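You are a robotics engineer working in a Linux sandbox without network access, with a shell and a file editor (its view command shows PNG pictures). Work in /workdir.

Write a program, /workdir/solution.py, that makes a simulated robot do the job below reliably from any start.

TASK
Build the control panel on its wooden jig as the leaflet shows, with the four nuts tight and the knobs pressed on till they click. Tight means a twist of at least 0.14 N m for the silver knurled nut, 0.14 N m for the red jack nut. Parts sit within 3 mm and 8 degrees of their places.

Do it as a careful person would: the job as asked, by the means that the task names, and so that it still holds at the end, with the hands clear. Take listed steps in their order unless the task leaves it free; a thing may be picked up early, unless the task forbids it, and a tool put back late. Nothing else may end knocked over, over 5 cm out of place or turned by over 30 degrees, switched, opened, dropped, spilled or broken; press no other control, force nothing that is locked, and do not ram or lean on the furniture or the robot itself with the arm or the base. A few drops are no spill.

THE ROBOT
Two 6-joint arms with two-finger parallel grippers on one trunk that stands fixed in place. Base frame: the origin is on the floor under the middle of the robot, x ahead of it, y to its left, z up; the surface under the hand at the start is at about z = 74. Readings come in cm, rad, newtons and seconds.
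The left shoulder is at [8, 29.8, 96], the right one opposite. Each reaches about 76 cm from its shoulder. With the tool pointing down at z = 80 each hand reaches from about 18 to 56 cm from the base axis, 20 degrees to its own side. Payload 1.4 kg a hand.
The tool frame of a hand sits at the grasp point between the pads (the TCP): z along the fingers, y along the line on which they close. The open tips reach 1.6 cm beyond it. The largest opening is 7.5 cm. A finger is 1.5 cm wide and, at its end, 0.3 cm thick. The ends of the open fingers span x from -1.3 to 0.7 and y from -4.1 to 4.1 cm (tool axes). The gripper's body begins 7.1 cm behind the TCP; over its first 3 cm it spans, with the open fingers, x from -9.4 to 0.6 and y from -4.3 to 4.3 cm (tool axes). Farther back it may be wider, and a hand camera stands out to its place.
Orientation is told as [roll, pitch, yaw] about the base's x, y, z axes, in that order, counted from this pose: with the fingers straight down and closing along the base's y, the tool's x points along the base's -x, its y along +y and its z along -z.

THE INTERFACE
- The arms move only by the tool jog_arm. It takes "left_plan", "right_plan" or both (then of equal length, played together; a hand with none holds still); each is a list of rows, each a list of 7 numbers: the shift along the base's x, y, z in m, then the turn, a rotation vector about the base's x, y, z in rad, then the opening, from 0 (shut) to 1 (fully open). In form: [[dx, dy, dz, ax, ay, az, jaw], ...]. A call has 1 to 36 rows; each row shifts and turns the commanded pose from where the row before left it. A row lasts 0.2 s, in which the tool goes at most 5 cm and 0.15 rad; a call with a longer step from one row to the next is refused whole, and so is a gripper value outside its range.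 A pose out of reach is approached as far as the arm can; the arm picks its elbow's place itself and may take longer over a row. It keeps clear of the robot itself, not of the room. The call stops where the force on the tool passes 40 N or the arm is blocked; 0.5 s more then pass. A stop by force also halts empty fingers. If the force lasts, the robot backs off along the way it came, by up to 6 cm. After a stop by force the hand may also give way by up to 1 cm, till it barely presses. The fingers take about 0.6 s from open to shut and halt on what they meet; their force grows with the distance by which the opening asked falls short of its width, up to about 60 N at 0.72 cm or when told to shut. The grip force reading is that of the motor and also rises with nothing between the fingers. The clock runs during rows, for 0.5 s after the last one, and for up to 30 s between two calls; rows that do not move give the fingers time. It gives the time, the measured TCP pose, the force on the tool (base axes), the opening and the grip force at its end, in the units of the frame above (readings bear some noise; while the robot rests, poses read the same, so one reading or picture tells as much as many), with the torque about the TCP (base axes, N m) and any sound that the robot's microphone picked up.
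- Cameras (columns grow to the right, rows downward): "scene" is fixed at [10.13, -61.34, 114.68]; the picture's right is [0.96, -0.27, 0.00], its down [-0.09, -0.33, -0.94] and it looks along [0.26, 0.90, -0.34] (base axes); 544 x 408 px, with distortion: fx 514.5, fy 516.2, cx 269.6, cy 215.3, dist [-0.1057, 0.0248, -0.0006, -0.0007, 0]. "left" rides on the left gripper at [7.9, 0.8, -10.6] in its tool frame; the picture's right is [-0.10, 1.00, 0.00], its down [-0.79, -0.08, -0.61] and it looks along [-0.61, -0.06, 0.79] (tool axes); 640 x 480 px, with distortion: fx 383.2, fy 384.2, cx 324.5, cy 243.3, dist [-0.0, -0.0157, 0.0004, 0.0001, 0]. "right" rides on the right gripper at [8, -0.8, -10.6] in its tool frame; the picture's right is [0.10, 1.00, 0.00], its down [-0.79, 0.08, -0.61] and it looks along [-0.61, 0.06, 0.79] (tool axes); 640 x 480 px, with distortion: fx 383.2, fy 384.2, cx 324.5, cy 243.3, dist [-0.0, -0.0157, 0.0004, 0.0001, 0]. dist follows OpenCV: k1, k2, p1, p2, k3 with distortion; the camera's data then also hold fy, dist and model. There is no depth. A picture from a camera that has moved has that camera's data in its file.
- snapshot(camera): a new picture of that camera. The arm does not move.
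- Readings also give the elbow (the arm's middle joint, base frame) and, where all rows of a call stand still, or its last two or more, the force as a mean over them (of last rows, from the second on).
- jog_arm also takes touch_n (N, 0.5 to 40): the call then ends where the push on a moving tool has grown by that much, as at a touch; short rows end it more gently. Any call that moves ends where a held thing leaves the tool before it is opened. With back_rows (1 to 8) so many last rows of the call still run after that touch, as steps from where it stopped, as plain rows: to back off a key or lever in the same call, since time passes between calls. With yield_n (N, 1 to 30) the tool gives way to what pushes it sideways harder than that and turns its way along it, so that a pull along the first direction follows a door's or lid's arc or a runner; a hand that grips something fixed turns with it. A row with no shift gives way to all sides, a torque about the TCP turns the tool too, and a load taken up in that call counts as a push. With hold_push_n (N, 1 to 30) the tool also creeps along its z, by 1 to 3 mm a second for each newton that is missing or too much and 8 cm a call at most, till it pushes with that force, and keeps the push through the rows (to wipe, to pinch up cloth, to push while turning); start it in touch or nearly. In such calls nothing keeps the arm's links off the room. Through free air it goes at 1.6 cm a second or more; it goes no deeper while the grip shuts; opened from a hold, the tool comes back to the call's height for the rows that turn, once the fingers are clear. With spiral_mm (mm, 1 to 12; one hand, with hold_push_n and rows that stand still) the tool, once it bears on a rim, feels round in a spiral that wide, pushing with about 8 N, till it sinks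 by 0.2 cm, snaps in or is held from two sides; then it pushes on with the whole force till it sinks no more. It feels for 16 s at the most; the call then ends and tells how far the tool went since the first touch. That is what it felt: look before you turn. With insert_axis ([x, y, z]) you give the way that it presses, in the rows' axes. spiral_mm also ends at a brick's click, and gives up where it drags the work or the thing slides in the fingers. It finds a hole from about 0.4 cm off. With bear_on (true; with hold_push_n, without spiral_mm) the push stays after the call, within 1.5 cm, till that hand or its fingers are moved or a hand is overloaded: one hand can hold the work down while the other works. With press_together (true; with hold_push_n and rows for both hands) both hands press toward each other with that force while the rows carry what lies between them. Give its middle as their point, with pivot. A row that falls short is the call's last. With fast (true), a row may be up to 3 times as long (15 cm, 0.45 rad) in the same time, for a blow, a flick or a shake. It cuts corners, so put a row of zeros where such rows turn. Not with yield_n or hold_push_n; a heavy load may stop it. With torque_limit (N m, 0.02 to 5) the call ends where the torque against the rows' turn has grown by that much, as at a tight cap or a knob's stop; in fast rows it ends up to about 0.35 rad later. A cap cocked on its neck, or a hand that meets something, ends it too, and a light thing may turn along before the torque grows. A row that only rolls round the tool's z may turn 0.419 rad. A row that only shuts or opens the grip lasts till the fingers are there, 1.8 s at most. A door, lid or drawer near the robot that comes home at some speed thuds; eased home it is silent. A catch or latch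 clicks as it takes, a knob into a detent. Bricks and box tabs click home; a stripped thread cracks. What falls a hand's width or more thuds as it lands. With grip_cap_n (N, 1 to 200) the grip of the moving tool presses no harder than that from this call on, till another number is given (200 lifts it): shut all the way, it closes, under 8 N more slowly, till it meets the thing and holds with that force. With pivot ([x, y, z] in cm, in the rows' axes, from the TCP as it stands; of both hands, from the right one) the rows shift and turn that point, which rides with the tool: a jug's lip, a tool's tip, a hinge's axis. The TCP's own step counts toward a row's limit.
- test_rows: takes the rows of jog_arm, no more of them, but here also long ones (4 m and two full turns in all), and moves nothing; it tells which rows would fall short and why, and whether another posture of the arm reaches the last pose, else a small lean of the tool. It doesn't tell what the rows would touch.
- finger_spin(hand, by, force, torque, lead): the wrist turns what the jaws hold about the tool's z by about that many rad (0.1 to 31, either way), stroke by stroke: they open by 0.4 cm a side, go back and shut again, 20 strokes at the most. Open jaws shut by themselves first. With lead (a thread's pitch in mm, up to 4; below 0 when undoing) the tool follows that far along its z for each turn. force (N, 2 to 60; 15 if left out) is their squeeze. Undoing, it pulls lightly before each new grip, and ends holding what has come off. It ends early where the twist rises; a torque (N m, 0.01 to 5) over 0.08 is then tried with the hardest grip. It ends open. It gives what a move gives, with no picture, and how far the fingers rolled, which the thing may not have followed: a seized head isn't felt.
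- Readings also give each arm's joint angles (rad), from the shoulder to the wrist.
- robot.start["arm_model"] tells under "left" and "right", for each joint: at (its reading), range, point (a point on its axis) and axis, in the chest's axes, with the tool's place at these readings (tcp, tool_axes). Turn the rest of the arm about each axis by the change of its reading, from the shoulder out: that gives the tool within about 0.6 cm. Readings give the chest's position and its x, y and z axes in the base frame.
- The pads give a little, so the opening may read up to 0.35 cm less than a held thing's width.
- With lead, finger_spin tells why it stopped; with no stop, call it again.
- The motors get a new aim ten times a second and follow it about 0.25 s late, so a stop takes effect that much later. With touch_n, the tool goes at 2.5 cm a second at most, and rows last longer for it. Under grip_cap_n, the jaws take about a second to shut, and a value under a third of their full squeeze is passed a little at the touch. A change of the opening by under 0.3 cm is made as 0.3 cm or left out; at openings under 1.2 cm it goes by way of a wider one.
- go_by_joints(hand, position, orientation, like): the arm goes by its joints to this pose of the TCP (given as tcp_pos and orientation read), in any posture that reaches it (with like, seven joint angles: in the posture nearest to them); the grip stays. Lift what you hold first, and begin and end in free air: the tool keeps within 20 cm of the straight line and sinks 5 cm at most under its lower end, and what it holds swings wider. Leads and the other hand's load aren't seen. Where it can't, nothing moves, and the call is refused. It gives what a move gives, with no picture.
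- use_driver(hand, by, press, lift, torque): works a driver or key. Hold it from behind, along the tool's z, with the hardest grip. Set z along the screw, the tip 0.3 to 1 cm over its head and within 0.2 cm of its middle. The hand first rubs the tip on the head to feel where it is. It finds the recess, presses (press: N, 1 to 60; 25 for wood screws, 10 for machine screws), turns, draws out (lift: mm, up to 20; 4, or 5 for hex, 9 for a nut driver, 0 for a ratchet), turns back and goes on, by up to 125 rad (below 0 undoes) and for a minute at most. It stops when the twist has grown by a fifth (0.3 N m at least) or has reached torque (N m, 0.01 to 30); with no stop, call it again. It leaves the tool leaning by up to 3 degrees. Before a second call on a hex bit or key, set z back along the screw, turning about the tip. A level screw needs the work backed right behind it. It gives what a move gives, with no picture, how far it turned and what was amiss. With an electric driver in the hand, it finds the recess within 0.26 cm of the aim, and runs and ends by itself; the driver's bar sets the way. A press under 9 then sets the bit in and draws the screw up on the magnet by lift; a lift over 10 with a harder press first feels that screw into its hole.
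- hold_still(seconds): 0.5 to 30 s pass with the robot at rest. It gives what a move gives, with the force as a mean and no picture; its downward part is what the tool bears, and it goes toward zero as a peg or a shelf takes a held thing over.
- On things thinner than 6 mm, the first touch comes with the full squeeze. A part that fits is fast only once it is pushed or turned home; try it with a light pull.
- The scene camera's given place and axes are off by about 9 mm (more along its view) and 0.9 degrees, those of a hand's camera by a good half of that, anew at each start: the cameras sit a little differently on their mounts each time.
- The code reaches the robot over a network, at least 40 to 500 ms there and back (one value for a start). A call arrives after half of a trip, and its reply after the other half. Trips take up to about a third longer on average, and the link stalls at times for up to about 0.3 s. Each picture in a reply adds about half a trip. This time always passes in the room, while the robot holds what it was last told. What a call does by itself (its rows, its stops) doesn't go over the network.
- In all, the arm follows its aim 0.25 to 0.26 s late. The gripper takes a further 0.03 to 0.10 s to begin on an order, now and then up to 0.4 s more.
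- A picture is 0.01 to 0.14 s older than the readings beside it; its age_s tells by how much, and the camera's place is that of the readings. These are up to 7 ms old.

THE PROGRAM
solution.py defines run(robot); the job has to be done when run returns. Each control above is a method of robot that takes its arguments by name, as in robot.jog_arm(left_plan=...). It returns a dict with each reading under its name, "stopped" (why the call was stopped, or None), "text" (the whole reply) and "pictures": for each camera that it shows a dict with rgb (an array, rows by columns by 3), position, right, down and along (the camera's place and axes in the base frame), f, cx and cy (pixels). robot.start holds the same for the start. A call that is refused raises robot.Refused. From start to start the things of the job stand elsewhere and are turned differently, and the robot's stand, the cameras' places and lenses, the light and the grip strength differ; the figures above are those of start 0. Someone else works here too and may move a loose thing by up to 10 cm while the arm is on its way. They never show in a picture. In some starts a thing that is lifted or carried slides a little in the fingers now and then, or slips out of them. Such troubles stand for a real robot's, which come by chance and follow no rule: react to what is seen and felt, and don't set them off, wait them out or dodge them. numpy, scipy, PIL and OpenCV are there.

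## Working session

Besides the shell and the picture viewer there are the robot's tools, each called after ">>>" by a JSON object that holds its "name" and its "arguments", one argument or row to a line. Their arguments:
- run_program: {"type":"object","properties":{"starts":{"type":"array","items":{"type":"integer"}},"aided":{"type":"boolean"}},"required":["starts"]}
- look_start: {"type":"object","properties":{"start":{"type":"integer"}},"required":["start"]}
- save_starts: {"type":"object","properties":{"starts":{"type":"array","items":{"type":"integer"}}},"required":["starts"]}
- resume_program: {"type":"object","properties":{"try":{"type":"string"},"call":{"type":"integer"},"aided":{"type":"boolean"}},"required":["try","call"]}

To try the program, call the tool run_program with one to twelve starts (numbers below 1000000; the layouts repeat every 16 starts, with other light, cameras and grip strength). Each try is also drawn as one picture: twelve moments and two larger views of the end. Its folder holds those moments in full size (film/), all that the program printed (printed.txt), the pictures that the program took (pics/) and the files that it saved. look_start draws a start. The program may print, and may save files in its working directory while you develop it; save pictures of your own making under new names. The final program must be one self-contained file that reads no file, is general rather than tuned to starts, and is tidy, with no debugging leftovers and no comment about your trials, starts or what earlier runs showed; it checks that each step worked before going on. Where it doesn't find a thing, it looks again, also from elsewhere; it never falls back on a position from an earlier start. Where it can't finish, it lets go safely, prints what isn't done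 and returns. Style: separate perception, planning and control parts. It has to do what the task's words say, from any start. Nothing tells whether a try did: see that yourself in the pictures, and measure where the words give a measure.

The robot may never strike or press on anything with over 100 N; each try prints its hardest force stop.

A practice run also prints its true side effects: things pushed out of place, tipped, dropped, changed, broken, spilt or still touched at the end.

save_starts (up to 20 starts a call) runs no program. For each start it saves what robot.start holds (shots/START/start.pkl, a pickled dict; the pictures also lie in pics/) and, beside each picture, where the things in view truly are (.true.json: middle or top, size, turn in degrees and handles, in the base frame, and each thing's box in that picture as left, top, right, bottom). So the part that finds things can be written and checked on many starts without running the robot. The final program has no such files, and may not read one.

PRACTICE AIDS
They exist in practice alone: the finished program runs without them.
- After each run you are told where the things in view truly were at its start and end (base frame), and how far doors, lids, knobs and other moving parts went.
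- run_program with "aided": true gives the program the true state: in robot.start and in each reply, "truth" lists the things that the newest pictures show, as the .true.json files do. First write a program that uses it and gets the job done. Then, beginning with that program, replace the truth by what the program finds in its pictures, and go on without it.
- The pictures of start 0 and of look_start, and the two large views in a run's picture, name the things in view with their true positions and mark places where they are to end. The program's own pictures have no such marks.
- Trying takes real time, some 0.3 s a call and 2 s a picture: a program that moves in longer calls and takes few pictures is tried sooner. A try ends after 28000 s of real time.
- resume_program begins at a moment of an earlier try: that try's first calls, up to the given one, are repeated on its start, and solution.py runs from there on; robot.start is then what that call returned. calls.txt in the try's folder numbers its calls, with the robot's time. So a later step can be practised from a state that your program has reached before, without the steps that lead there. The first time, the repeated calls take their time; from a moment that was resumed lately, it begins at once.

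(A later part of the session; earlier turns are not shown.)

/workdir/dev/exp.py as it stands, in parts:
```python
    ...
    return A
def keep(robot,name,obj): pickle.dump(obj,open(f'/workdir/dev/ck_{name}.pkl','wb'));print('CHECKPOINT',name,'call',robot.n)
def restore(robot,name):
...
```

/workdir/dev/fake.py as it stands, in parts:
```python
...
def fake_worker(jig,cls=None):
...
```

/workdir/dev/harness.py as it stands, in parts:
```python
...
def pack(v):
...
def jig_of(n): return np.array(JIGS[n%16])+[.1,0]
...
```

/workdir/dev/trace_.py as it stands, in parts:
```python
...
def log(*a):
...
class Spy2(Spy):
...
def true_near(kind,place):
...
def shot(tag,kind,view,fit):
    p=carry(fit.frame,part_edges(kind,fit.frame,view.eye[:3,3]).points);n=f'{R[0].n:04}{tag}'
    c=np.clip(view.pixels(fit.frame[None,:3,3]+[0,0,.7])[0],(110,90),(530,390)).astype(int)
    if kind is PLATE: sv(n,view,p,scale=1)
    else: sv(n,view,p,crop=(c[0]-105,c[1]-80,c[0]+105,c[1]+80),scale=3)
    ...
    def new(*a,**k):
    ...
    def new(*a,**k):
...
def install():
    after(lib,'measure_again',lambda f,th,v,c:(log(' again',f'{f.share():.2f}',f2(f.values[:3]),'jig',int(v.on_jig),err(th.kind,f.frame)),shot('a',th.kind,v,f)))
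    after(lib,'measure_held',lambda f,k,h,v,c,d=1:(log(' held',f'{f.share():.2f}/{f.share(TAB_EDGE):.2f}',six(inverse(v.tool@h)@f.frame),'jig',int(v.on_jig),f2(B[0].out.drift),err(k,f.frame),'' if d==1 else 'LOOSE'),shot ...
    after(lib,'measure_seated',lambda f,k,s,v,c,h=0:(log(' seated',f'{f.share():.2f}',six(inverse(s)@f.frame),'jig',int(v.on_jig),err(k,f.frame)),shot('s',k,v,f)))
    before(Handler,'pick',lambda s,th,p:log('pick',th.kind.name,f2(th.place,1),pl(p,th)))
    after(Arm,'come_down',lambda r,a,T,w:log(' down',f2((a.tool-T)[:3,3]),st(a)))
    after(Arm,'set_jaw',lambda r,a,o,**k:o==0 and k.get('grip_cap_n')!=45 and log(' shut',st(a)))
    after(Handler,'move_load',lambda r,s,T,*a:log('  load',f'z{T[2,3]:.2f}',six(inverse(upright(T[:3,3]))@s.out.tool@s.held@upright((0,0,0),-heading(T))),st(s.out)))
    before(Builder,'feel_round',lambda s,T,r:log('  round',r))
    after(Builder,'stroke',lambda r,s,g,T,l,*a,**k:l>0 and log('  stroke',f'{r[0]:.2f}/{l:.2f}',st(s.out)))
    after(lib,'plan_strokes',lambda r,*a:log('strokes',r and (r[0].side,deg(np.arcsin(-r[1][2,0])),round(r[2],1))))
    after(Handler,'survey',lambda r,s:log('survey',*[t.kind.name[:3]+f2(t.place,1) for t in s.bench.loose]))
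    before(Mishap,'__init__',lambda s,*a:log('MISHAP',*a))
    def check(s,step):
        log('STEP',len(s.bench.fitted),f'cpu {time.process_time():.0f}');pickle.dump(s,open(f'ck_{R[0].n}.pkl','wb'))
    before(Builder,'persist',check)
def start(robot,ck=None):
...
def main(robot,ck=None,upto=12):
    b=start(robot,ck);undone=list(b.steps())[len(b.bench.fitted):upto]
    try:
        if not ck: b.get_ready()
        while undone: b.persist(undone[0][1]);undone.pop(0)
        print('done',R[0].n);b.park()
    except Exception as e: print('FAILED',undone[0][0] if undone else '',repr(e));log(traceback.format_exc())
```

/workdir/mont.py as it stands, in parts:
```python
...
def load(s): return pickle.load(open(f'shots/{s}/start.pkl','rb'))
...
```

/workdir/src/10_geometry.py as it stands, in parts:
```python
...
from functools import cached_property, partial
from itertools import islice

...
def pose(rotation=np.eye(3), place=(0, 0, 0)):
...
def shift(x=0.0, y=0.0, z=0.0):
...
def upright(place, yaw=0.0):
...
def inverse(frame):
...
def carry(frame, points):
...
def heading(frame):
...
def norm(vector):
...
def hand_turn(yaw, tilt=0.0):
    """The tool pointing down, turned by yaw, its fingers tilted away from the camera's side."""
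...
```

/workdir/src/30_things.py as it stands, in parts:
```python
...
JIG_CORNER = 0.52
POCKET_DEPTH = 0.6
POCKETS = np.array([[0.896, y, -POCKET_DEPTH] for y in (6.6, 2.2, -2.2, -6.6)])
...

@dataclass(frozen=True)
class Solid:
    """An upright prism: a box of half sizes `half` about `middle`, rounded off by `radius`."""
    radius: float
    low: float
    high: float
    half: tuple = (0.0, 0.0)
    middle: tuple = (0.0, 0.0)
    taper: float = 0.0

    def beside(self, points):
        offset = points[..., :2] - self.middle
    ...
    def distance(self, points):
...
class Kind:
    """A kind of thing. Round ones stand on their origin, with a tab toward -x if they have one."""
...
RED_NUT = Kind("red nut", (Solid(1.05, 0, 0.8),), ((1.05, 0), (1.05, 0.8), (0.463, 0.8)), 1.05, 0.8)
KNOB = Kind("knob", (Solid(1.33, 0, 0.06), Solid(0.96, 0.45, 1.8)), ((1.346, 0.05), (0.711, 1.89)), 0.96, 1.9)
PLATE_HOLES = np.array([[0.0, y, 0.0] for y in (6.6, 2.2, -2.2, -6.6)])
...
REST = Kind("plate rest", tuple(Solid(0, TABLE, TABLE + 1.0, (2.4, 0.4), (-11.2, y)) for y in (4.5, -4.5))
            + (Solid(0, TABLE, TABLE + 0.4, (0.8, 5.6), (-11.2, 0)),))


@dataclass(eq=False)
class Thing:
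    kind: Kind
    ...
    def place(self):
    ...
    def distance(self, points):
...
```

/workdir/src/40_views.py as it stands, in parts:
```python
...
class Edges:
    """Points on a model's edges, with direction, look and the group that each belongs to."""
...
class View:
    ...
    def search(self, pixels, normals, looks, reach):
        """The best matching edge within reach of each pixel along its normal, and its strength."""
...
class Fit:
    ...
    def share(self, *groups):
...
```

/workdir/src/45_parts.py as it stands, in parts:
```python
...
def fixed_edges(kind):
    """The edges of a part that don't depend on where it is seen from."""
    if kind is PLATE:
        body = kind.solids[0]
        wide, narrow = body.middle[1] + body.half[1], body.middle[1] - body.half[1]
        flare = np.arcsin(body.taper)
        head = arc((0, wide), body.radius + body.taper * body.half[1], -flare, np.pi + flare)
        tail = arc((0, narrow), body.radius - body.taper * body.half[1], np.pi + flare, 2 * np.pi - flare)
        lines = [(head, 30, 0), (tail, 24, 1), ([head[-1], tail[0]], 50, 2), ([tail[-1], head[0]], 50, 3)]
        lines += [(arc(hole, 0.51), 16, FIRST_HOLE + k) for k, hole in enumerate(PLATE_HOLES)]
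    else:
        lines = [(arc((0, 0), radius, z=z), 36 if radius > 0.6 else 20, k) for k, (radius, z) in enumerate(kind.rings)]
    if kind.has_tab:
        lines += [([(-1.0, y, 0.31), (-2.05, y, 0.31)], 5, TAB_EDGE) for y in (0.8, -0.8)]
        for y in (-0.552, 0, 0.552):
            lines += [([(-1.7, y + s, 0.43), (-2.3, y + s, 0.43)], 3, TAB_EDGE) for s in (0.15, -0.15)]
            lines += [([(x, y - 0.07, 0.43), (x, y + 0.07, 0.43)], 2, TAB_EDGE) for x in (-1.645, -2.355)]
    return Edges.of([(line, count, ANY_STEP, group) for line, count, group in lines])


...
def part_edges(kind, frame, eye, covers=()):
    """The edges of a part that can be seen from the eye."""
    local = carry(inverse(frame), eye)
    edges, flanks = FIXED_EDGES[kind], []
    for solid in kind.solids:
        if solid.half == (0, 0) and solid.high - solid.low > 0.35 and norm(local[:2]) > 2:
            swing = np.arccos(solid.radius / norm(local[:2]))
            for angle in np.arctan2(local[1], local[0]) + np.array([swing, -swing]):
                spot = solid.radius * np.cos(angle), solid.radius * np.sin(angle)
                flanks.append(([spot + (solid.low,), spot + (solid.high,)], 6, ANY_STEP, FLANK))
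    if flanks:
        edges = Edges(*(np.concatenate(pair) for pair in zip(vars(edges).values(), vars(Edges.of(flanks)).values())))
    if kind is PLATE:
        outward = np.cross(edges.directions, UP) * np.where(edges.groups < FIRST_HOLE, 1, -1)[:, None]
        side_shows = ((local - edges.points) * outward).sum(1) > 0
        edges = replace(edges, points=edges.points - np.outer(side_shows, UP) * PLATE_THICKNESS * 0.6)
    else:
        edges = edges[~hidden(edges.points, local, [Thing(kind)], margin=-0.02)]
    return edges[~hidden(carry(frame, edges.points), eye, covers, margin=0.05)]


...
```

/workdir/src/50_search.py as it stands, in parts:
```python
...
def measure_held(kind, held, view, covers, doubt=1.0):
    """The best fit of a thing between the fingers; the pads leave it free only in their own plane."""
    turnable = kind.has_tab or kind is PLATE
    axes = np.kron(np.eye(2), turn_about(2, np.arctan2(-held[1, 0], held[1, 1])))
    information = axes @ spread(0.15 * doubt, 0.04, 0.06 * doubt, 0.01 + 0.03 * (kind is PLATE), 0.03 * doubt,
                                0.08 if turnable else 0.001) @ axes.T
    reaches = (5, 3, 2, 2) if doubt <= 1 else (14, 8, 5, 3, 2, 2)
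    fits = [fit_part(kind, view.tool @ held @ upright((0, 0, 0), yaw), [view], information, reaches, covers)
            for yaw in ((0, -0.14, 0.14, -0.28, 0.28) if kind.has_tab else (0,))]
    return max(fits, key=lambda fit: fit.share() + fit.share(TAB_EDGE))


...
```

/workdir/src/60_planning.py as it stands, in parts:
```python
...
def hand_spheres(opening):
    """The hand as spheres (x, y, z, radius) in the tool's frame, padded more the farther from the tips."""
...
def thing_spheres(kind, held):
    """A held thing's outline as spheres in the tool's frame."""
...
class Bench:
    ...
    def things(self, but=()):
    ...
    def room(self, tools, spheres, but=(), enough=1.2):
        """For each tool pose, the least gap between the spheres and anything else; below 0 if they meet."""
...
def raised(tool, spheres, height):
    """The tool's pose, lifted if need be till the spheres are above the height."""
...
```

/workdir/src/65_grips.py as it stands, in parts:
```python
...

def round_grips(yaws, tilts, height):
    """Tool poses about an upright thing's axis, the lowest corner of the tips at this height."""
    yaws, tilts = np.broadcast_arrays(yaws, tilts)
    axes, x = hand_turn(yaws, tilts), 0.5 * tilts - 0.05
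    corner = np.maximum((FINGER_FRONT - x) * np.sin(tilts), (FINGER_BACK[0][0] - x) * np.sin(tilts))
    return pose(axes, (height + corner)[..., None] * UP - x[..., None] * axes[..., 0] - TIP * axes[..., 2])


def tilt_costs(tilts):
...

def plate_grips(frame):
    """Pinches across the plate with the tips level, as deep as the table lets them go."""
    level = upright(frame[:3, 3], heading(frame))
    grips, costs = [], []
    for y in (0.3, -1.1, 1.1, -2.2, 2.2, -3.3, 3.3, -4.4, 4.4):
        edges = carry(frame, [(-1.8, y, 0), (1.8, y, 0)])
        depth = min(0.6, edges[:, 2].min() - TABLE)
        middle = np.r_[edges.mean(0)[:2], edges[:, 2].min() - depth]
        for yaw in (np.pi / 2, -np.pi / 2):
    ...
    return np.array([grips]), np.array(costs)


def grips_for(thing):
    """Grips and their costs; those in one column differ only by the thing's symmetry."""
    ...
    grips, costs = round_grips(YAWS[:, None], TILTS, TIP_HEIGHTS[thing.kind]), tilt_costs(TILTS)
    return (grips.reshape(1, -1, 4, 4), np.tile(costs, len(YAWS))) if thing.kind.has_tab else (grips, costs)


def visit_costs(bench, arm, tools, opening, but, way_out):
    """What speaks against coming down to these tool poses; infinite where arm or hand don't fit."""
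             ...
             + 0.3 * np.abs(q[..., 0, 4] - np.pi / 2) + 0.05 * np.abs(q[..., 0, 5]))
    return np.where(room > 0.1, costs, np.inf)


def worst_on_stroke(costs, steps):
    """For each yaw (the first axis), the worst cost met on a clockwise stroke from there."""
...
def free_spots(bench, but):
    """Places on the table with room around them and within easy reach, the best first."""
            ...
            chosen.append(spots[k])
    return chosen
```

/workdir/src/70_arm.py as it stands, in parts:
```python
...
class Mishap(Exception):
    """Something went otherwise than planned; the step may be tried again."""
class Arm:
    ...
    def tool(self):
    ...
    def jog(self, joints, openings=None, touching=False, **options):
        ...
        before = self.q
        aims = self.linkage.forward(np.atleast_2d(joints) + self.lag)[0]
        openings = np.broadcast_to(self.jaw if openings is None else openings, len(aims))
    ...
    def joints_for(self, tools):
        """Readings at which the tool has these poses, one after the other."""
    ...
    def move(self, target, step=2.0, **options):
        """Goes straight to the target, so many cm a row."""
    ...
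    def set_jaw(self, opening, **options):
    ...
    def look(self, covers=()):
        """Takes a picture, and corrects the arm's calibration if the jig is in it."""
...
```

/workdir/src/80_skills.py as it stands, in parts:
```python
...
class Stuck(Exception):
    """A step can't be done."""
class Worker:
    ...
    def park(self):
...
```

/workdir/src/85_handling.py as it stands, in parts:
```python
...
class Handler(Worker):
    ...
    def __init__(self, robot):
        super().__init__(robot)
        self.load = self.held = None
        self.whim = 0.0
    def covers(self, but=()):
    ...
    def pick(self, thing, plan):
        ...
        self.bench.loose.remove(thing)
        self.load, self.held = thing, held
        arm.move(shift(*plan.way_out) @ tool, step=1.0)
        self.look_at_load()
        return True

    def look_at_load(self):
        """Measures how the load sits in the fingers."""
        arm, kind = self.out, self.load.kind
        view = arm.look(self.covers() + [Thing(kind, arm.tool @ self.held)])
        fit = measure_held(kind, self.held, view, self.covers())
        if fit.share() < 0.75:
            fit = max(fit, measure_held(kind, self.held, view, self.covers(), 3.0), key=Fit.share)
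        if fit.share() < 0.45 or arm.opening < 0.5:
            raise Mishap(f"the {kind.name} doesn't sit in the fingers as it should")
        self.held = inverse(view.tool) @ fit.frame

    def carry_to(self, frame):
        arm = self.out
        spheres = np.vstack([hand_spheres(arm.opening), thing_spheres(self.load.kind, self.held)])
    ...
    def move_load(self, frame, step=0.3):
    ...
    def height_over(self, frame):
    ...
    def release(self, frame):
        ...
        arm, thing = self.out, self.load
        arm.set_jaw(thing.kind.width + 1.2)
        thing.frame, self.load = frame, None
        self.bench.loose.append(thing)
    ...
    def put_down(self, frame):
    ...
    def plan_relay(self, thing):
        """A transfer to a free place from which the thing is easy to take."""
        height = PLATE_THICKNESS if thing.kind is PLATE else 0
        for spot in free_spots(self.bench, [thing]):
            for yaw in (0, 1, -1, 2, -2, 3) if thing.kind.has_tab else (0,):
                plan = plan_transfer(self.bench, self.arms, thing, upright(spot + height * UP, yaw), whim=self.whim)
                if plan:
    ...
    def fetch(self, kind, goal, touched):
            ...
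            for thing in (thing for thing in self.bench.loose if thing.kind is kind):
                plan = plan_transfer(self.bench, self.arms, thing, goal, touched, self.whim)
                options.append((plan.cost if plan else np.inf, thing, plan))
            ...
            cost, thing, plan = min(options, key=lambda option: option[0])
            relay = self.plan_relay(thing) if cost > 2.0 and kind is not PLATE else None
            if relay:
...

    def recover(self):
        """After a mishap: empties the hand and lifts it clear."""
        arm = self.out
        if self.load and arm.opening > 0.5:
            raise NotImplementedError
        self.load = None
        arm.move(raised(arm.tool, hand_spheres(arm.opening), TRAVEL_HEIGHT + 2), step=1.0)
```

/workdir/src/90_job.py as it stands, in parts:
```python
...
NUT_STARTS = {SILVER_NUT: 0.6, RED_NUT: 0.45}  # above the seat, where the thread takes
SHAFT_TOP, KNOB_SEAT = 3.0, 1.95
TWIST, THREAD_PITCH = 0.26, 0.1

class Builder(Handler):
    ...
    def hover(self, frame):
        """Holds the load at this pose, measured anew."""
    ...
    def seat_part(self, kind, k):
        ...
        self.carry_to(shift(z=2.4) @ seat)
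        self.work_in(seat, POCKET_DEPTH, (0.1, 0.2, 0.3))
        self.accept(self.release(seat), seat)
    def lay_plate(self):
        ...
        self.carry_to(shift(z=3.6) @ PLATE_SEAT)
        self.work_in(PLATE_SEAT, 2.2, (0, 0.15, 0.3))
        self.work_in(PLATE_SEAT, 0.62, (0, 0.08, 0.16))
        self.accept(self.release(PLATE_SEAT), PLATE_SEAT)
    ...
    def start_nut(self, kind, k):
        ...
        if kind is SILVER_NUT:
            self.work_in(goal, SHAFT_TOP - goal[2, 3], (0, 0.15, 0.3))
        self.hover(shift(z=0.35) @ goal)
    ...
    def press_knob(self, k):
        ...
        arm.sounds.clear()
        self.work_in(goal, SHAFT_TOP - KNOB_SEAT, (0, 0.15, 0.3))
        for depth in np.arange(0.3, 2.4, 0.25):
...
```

View /workdir/v/a.png

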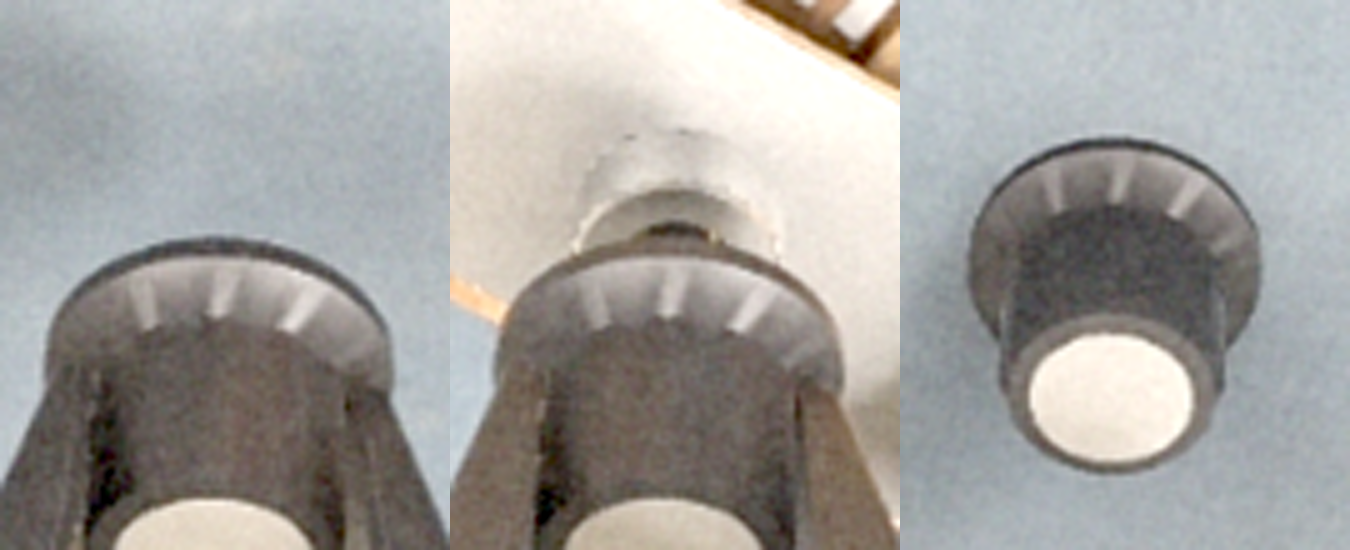

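```bash
cd /workdir; cat > dev/ed.py <<'E'
import glob
def sub(a,b,n=1):
    hits=[p for p in glob.glob('/workdir/src/*.py') if a in open(p).read()]
    assert len(hits)==1,(len(hits),a[:60])
    s=open(hits[0]).read();assert n==0 or s.count(a)==n,(s.count(a),a[:60]);open(hits[0],'w').write(s.replace(a,b))
def redef(name,new,indent=''):
    import re
    pat=re.compile(r'^'+indent+r'def '+name+r'\(.*?(?=^\n*(?:'+indent+r'(?:def |@)|[^\s])|\Z)',re.S|re.M)
    hits=[p for p in glob.glob('/workdir/src/*.py') if re.search(r'^'+indent+'def '+name+r'\(',open(p).read(),re.M)]
    assert len(hits)==1,(name,hits)
    L=open(hits[0]).read().split('\n');i=next(k for k,l in enumerate(L) if l.startswith(indent+'def '+name+'('));j=i+1
    while j<len(L) and (not L[j].strip() or L[j].startswith(indent+' ')): j+=1
    while not L[j-1].strip(): j-=1
    if not new.strip():
        while j<len(L) and not L[j].strip(): j+=1
    L[i:j]=new.strip('\n').split('\n') if new.strip() else [];open(hits[0],'w').write('\n'.join(L))
def method(name,new): redef(name,new,'    ')
E
cat > /tmp/e.py <<'E'
import sys;sys.path.insert(0,'/workdir/dev')
from ed import *
sub('KNOB = Kind("knob", (Solid(1.33, 0, 0.06), Solid(0.96, 0.45, 1.8)), ((1.346, 0.05), (0.711, 1.89)), 0.96, 1.9)',
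    'KNOB = Kind("knob", (Solid(1.34, 0, 0.2), Solid(0.96, 0.45, 1.8)), ((1.346, 0), (0.711, 1.89)), 0.96, 1.9)')
sub('''    return Edges.of([(line, count, ANY_STEP, group) for line, count, group in lines])''',
'''    looks = {0: BRIGHT_RIGHT, 1: BRIGHT_LEFT} if kind is KNOB else {}
    return Edges.of([(line, count, looks.get(group, ANY_STEP), group) for line, count, group in lines])''')
sub('''            for angle in np.arctan2(local[1], local[0]) + np.array([swing, -swing]):
                spot = solid.radius * np.cos(angle), solid.radius * np.sin(angle)
                flanks.append(([spot + (solid.low,), spot + (solid.high,)], 6, ANY_STEP, FLANK))''',
'''            for angle, look in zip(np.arctan2(local[1], local[0]) + np.array([swing, -swing]), (BRIGHT_RIGHT, BRIGHT_LEFT)):
                spot = solid.radius * np.cos(angle), solid.radius * np.sin(angle)
                flanks.append(([spot + (solid.low,), spot + (solid.high,)], 6, look if kind is KNOB else ANY_STEP, FLANK))''')
sub('''    return max(fits, key=lambda fit: fit.share() + fit.share(TAB_EDGE))''',
'''    marks = [fit.matched[fit.groups == TAB_EDGE].sum() - 0.55 * (fit.groups == TAB_EDGE).sum() for fit in fits]
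    return fits[np.argmax(marks)] if max(marks) > max(marks[0], 0) + 4 else fits[0]''')
method('look_at_load','''
    def look_at_load(self):
        """Measures how the load sits in the fingers."""
        arm, kind = self.out, self.load.kind
        view = arm.look(self.covers() + [Thing(kind, arm.tool @ self.held)])
        fit = measure_held(kind, self.held, view, self.covers())
        if fit.share() < 0.65:
            other = measure_held(kind, self.held, view, self.covers(), 3.0)
            fit = other if other.share() > fit.share() + 0.15 else fit
        if fit.share() < 0.4 or arm.opening < 0.5:
            raise Mishap(f"the {kind.name} doesn't sit in the fingers as it should")
        self.held = inverse(view.tool) @ fit.frame
''')
sub('''    return (grips.reshape(1, -1, 4, 4), np.tile(costs, len(YAWS))) if thing.kind.has_tab else (grips, costs)''',
'''    if thing.kind.has_tab:
        tab_hidden = 0.35 * np.minimum(1 - np.cos(YAWS[:, None]), 1)
        return grips.reshape(1, -1, 4, 4), (costs + tab_hidden).ravel()
    return grips, costs''')
sub('''np.atleast_2d(joints) + self.lag)[0]''','''np.clip(np.atleast_2d(joints) + self.lag, JOINT_LOW + 0.003, JOINT_HIGH - 0.003))[0]''')
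method('feel_round','''
    def feel_round(self, frame, radius, rock):
        """Rubs the load round this pose, twice, rocking it about its axis."""
        part = np.arange(1, 19) / 18
        sway = radius * np.sqrt(np.abs(np.sin(np.pi * part)))
        way = frame @ upright(np.c_[sway * np.cos(4 * np.pi * part), sway * np.sin(4 * np.pi * part), 0 * part],
                              rock * np.sin((6 if rock < 0.1 else 2) * np.pi * part))
        self.out.jog(self.out.joints_for(way @ inverse(self.held)), touching=True)
''')
method('work_in','''
    def work_in(self, goal, rim, searches):
        """Lowers the load past a rim so high above the goal. Each search is a radius and a rocking angle."""
        for _ in range(3):
            self.hover(shift(z=rim + 0.3) @ goal)
            for radius, rock in searches:
                if radius:
                    self.move_load(shift(z=rim - 0.3) @ goal)
                    self.feel_round(shift(z=rim - 0.3) @ goal, radius, rock)
                self.move_load(shift(z=rim - 0.7) @ goal, 0.2)
                if self.height_over(goal) < rim - 0.38:
                    return
        raise Mishap(f"the {self.load.kind.name} doesn't go in")
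''')
sub('(0.1, 0.2, 0.3))','((0.1, 0.04), (0.2, 0.08), (0.12, 0.3), (0.3, 0.04)))')
sub('2.2, (0, 0.15, 0.3))','2.2, ((0, 0), (0.15, 0.01), (0.3, 0.02)))')
sub('0.62, (0, 0.08, 0.16))','0.62, ((0, 0), (0.08, 0.01), (0.16, 0.02)))')
sub('goal[2, 3], (0, 0.15, 0.3))','goal[2, 3], OVER_SHAFT)')
sub('KNOB_SEAT, (0, 0.15, 0.3))','KNOB_SEAT, OVER_SHAFT)')
sub('TWIST, THREAD_PITCH','OVER_SHAFT = ((0, 0), (0.15, 0.04), (0.3, 0.04), (0.42, 0.04))\nTWIST, THREAD_PITCH')
method('recover','''
    def recover(self):
        """After a mishap: lifts the hand clear and puts down what it holds."""
        arm = self.out
        if arm.opening < 0.5:
            self.load = None
        spheres = hand_spheres(arm.opening)
        arm.move(raised(arm.tool, spheres, SHAFT_TOP + 1.2 if arm.tool[2, 3] > 0.5 else TRAVEL_HEIGHT), step=1.0)
        if self.load:
            frame = plan_put_down(self.bench, arm, self.load.kind, self.held)
            if frame is None:
                raise Stuck(f"there is no room to put the {self.load.kind.name} down")
            self.put_down(frame)
''')
sub('''    return chosen
''','''    return chosen


def lying(kind, spot, yaw):
    return upright(spot + (PLATE_THICKNESS if kind is PLATE else 0) * UP, yaw)


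def plan_put_down(bench, arm, kind, held):
    """Where the thing in the hand can be put down in the grip that it has, or None."""
    for spot in free_spots(bench, ()):
        frames = lying(kind, spot, YAWS)
        costs = visit_costs(bench, arm, frames @ inverse(held), kind.width + 1.2, (), 3 * UP) + 0.1 * np.abs(YAWS)
        costs[bench.room(frames, thing_spheres(kind, shift(z=0.1))) < 0.5] = np.inf
        if np.isfinite(costs.min()):
            return frames[costs.argmin()]
    return None
''')
sub('''        height = PLATE_THICKNESS if thing.kind is PLATE else 0
''','')
sub('upright(spot + height * UP, yaw), whim','lying(thing.kind, spot, yaw), whim')
sub('SHAFT_TOP, KNOB_SEAT = 3.0, 1.95','KNOB_SEAT = 1.95')
sub('POCKET_DEPTH = 0.6','POCKET_DEPTH, SHAFT_TOP = 0.6, 3.0')
E
python /tmp/e.py; python - <<'E'
p='/workdir/dev/trace_.py';s=open(p).read()
s=s.replace("lambda s,T,r:log('  round',r)","lambda s,T,r,k:log('  round',r,k)")
s=s.replace("    if kind is PLATE: sv(n","    t=true_near(kind,fit.frame[:3,3]);pickle.dump(dict(view=pack(view),kind=kind,frame=fit.frame,true=t and t.frame,held=B[0].held,covers=B[0].covers()),open(n+'.pkl','wb'))\n    if kind is PLATE: sv(n")
open(p,'w').write(s)
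E
cat > dev/p2.py <<'E'
from fake import *
def desc(p,th):
    if p is None: return 'NONE'
    T=th.frame@p.grip;return f"{p.arm.side[0]}{p.cost:.1f}/t{np.degrees(np.arcsin(-T[2,0])):.0f}{'s' if norm(p.way_out[:2])>.01 else ''}"
def setup(d):
    n=int(re.search(r'start(\d+)',d).group(1))%16
    w=fake_worker(jig_of(n),Builder);w.bench.loose=pickle.load(open(f'/workdir/runs/{d}/found.pkl','rb'));return w
if __name__=='__main__':
  for d,kinds in(('014_start6',[RED_NUT,JACK]),('017_start10',[VOLUME]),('014_start13',[TONE,JACK]),('017_start14',[SILVER_NUT]),('017_start31',[TONE,PLATE]),('014_start7',[PLATE]),('017_start27',[PLATE])):
    w=setup(d);b=w.bench
    for th in b.loose:
        if th.kind in kinds:
            near=sorted((round(float(o.distance(carry(th.frame,FIXED_EDGES[th.kind].points)).min()),1),o.kind.name[:6]) for o in b.things([th]))[:2]
            p=w.plan_relay(th);print(d,th.kind.name[:6],th.place.round(1),'base',carry(inverse(b.shelf.frame),th.place).round(0)[:2],'hd',deg(heading(th.frame)),desc(p,th),p and (p.goal[:2,3],deg(heading(p.goal))),near)
E
cd dev; python p2.py; df -h /workdir | tail -1
```

```text
014_start6 red nu [ 5.4  8.6 -2.5] base [54.  9.] hd 0.0 l1.6/t15 (array([-14.,  13.]), np.float64(-30.0)) [(0.5, 'jig'), (3.0, 'volume')]
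014_start6 jack s [-0.2 11.4 -2.5] base [48. 11.] hd -130.4 l2.0/t-5 (array([-14., -13.]), np.float64(0.0)) [(0.4, 'jig'), (4.3, 'red nu')]
017_start10 volume [ 6.8  5.6 -2.5] base [45. 16.] hd 56.5 l0.9/t5 (array([ -3., -15.]), np.float64(-0.0)) [(1.1, 'jig'), (5.9, 'silver')]
017_start10 volume [17.2 15.6 -2.5] base [55. 26.] hd -159.9 l4.8/t25 (array([ -4., -15.]), np.float64(0.0)) [(4.9, 'tone p'), (10.6, 'jack s')]
014_start13 tone p [11.1 -6.5 -2.5] base [59. -1.] hd -156.0 r3.5/t-30 (array([ -9., -11.]), np.float64(57.3)) [(4.4, 'volume'), (6.0, 'jig')]
014_start13 jack s [15.1  5.  -2.5] base [63. 10.] hd -130.7 l2.5/t35 (array([ -9., -11.]), np.float64(-57.3)) [(6.1, 'red nu'), (7.5, 'volume')]
017_start14 silver [-17.5  14.   -2.5] base [31. 14.] hd -0.0 l0.8/t0 (array([-14., -10.]), np.float64(-130.0)) [(6.7, 'plate'), (7.4, 'knob')]
017_start14 silver [ -2.6 -22.4  -2.5] base [ 46. -22.] hd 0.0 r0.7/t0 (array([-14., -10.]), np.float64(30.0)) [(3.1, 'neighb'), (4.5, 'knob')]
017_start14 silver [ 4.8  7.5 -2.5] base [53.  8.] hd -0.0 NONE None [(0.1, 'jig'), (5.5, 'tone p')]
017_start31 plate [-14.3   6.7  -1.5] base [19. 12.] hd 11.1 NONE None [(0.2, 'plate '), (2.6, 'tone p')]
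017_start31 tone p [-14.7  19.2  -2.5] base [18. 24.] hd -128.7 l4.2/t-30s (array([ 9., -2.]), np.float64(0.0)) [(2.6, 'plate'), (8.5, 'volume')]
014_start7 plate [-6.1 -1.7 -2.3] base [ 32. -12.] hd -0.7 NONE None [(0.0, 'jig'), (0.7, 'plate ')]
017_start27 plate [-8.5 -0.1 -1.4] base [ 25. -10.] hd -4.4 NONE None [(0.4, 'plate '), (2.0, 'jig')]
/dev/vda        252G  2.6G   79G   4% /
```

```bash
cd /workdir; cat > /tmp/e.py <<'E'
import sys;sys.path.insert(0,'/workdir/dev')
from ed import *
sub('''@dataclass
class Transfer:''','''@dataclass
class Grips:
    """Tool poses in a thing's frame; those in one column differ only by the thing's symmetry."""
    poses: np.ndarray
    costs: np.ndarray
    opening: float
    least_room: float = 0.1


@dataclass
class Transfer:''')
redef('round_grips','''
def round_grips(yaws, tilts, height, back=0.0):
    """Tool poses about an upright thing's axis, the lowest corner of the tips at this height."""
    yaws, tilts = np.broadcast_arrays(yaws, tilts)
    axes, x = hand_turn(yaws, tilts), np.minimum(0.5 * tilts - 0.05 + back, FINGER_FRONT)
    corner = np.maximum((FINGER_FRONT - x) * np.sin(tilts), (FINGER_BACK[0][0] - x) * np.sin(tilts))
    return pose(axes, (height + corner)[..., None] * UP - x[..., None] * axes[..., 0] - TIP * axes[..., 2])
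''')
redef('plate_grips','''
def edge_grips(frame):
    """Pinches across the plate with the tips level, as deep as the table lets them go."""
    grips, costs = [], []
    for y, wanted, yaw in product((0.3, -1.1, 1.1, -2.2, 2.2, -3.3, 3.3, -4.4, 4.4), (0.6, 0.35), (np.pi / 2, -np.pi / 2)):
        edges = carry(frame, [(-1.8, y, 0), (1.8, y, 0)])
        depth = min(wanted, edges[:, 2].min() - TABLE)
        middle = upright(np.r_[edges.mean(0)[:2], edges[:, 2].min() - depth], heading(frame))
        for tilt in np.radians([0, 10, 20, -10] if depth > 0.5 else [0]):
            grips.append(inverse(frame) @ middle @ round_grips(yaw, tilt, 0))
            costs.append(0.12 * abs(y - 0.3) + 2 * abs(tilt) + 0.6 - depth)
    return Grips(np.array([grips]), np.array(costs), PLATE.width + 1.0)


def hole_grips():
    """Pinches of the plate with a corner of each fingertip in one of two neighbouring holes."""
    grips, costs = [], []
    for y, yaw, tilt in product((0, 4.4, -4.4), (0, np.pi), np.radians([25, 35, 45, 55])):
        axes = hand_turn(yaw, tilt)
        grips.append(pose(axes, np.array([0, y, -PLATE_THICKNESS]) - axes @ [FINGER_FRONT, 0, TIP]))
        costs.append(0.3 * abs(y) + 2 * abs(tilt - 0.7))
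    return Grips(np.array([grips]), np.array(costs), 4.4 - FINGER_THICKNESS[0][0])
''')
redef('grips_for','''
def usual_grips(thing, back=0.0, higher=0.0):
    kind = thing.kind
    if kind is PLATE:
        return edge_grips(thing.frame)
    poses, costs = round_grips(YAWS[:, None], TILTS, TIP_HEIGHTS[kind] + higher, back), tilt_costs(TILTS)
    if kind.has_tab:
        tab_hidden = 0.35 * np.minimum(1 - np.cos(YAWS[:, None]), 1)
        poses, costs = poses.reshape(1, -1, 4, 4), (costs + tab_hidden).ravel()
    return Grips(poses, costs, kind.width + 1.2)


def relay_grips(thing):
    """Grips that are good enough to move a thing to a better place, the surest first."""
    yield usual_grips(thing)
    if thing.kind is PLATE:
        yield hole_grips()
    else:
        for back, higher in ((0, 0.1), (0.3, 0.2), (0.7, 0.3)):
            yield replace(usual_grips(thing, back, higher), opening=thing.kind.width + 0.7, least_room=0.0)
''')
sub('def visit_costs(bench, arm, tools, opening, but, way_out):','def visit_costs(bench, arm, tools, opening, but, way_out, least_room=0.1):')
sub('return np.where(room > 0.1, costs, np.inf)','return np.where(room > least_room, costs, np.inf)')
redef('plan_transfer','''
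def plan_transfer(bench, arms, thing, grips, goal, touched=(), whim=0.0):
    """The best way to take a thing to the goal, or None. Near the goal, the tips may come close to `touched`."""
    costs = grips.costs + whim * bench.chance.random(len(grips.costs))
    picks, plans = thing.frame @ grips.poses, []
    slanted = picks[..., :3, 2] * LIFT / np.minimum(picks[..., 2:3, 2], -0.5)
    for arm in arms:
        puts = visit_costs(bench, arm, goal @ grips.poses, grips.opening, [thing, *touched], 3 * UP)
        if thing.kind in NUTS and touched:
            puts = worst_on_stroke(puts, FIRST_STROKE)
        for way_out, extra in ((np.broadcast_to(LIFT * UP, slanted.shape), 0), (slanted, 0.3)):
            takes = visit_costs(bench, arm, picks, grips.opening, [thing], way_out, grips.least_room)
            total = takes.min(0) + puts.min(0) + costs + extra
            k = total.argmin()
            take, put = takes[:, k].argmin(), puts[:, k].argmin()
            plans.append(Transfer(total[k], arm, grips.poses[take, k], grips.opening, way_out[take, k],
                                  goal @ grips.poses[put, k] @ inverse(grips.poses[take, k])))
            if total[k] < 2:
                break
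    best = min(plans, key=lambda plan: plan.cost)
    return best if np.isfinite(best.cost) else None
''')
sub('''def plan_put_down(''','''def plan_relay(bench, arms, thing, whim=0.0):
    """A transfer to a place from which the thing is easy to take, or None."""
    kind = thing.kind
    goals = [lying(kind, spot, yaw) for yaw in ((0, 1, -1, 2, -2, 3) if kind.has_tab else (0,))
             for spot in free_spots(bench, [thing])[:2]]
    if kind is PLATE:
        goals = [lying(kind, REST_TOP + (x, 0, 0), yaw) for x in (0, 1.5) for yaw in (0, np.pi)] + goals
        goals = [goal for goal in goals if bench.room(goal[None], thing_spheres(kind, shift(z=0.3)), [thing, bench.rest])[0] > 0.4
                 and carry(inverse(bench.shelf.frame), goal[:3, 3])[0] > 23.2]
    for grips in relay_grips(thing):
        if any(np.isfinite(visit_costs(bench, arm, thing.frame @ grips.poses, grips.opening, [thing], 0.1 * UP,
                                       grips.least_room)).any() for arm in arms):
            for goal in goals:
                plan = plan_transfer(bench, arms, thing, grips, goal, whim=whim)
                if plan:
                    return plan
    return None


def plan_put_down(''')
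sub('''@dataclass(eq=False)
class Thing:''','''REST_TOP = np.array([-11.2, 0, TABLE + 1.0])


@dataclass(eq=False)
class Thing:''')
sub('''(-11.2, 0)),))


REST_TOP''','''(-11.2, 0)),))
REST_TOP''')
method('plan_relay','')
sub('plan_transfer(self.bench, self.arms, thing, goal, touched','plan_transfer(self.bench, self.arms, thing, usual_grips(thing), goal, touched')
sub('self.plan_relay(thing) if cost > 2.0 and kind is not PLATE else None','plan_relay(self.bench, self.arms, thing, self.whim) if cost > 2.0 and not (plan and kind is PLATE) else None')
sub('from itertools import islice','from itertools import islice, product')
sub('self.load = self.held = None','self.load = self.held = self.wide = None')
sub('self.load, self.held = thing, held','self.load, self.held, self.wide = thing, held, plan.opening')
sub('''        arm.set_jaw(thing.kind.width + 1.2)
''','''        arm.set_jaw(self.wide)
''')
E
python /tmp/e.py; cd dev; sed -i 's/p=w.plan_relay(th)/t0=time.time();p=plan_relay(b,w.arms,th);near.append((round(time.time()-t0,1),p and p.opening))/' p2.py; sed -i "s/(('014_start6',\[RED_NUT,JACK\]),('017_start10',\[VOLUME\]),('014_start13',\[TONE,JACK\]),/(('017_start0',[PLATE]),('014_start3',[PLATE]),('014_start8',[PLATE]),/" p2.py; python p2.py
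```

```text
017_start0 plate [-7.8 -7.9 -1.6] base [25.  2.] hd 4.8 NONE None [(0.7, 'plate '), (2.1, 'jig'), (0.1, None)]
014_start3 plate [-7.2 -4.7 -1.8] base [ 36. -15.] hd 5.1 r1.5/t8 (array([-9.7,  0. ]), np.float64(0.0)) [(0.2, 'plate '), (1.3, 'jig'), (0.4, 4.135000000000001)]
014_start8 plate [-14.6  -4.   -1.9] base [29. -9.] hd 8.1 l1.6/t4 (array([-9.7,  0. ]), np.float64(180.0)) [(0.2, 'plate '), (3.8, 'red nu'), (0.3, 4.135000000000001)]
017_start14 silver [-17.5  14.   -2.5] base [31. 14.] hd -0.0 l0.8/t0 (array([-14., -10.]), np.float64(-130.0)) [(6.7, 'plate'), (7.4, 'knob'), (0.8, 2.9)]
017_start14 silver [ -2.6 -22.4  -2.5] base [ 46. -22.] hd 0.0 r0.7/t0 (array([-14., -10.]), np.float64(30.0)) [(3.1, 'neighb'), (4.5, 'knob'), (0.5, 2.9)]
017_start14 silver [ 4.8  7.5 -2.5] base [53.  8.] hd -0.0 l2.6/t10s (array([-14., -10.]), np.float64(-50.0)) [(0.1, 'jig'), (5.5, 'tone p'), (1.1, 2.4)]
017_start31 plate [-14.3   6.7  -1.5] base [19. 12.] hd 11.1 NONE None [(0.2, 'plate '), (2.6, 'tone p'), (0.1, None)]
017_start31 tone p [-14.7  19.2  -2.5] base [18. 24.] hd -128.7 l4.2/t-30s (array([ 9., -2.]), np.float64(0.0)) [(2.6, 'plate'), (8.5, 'volume'), (0.8, 3.5999999999999996)]
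014_start7 plate [-6.1 -1.7 -2.3] base [ 32. -12.] hd -0.7 NONE None [(0.0, 'jig'), (0.7, 'plate '), (0.1, None)]
017_start27 plate [-8.5 -0.1 -1.4] base [ 25. -10.] hd -4.4 NONE None [(0.4, 'plate '), (2.0, 'jig'), (0.3, None)]
```

```bash
cd /workdir; cat > solution.py <<'E'
import sys; sys.path.insert(0,'/workdir/dev')
import trace_ as T
def run(robot): T.main(robot,upto=4)
E
python - <<'E'
p='/workdir/dev/trace_.py';s=open(p).read()
s=s.replace("        print('done',R[0].n);b.park()","        pickle.dump(b,open(f'ck_{R[0].n}.pkl','wb'));print('done',R[0].n);b.park()")
open(p,'w').write(s)
E
```

```text
(no output)
```

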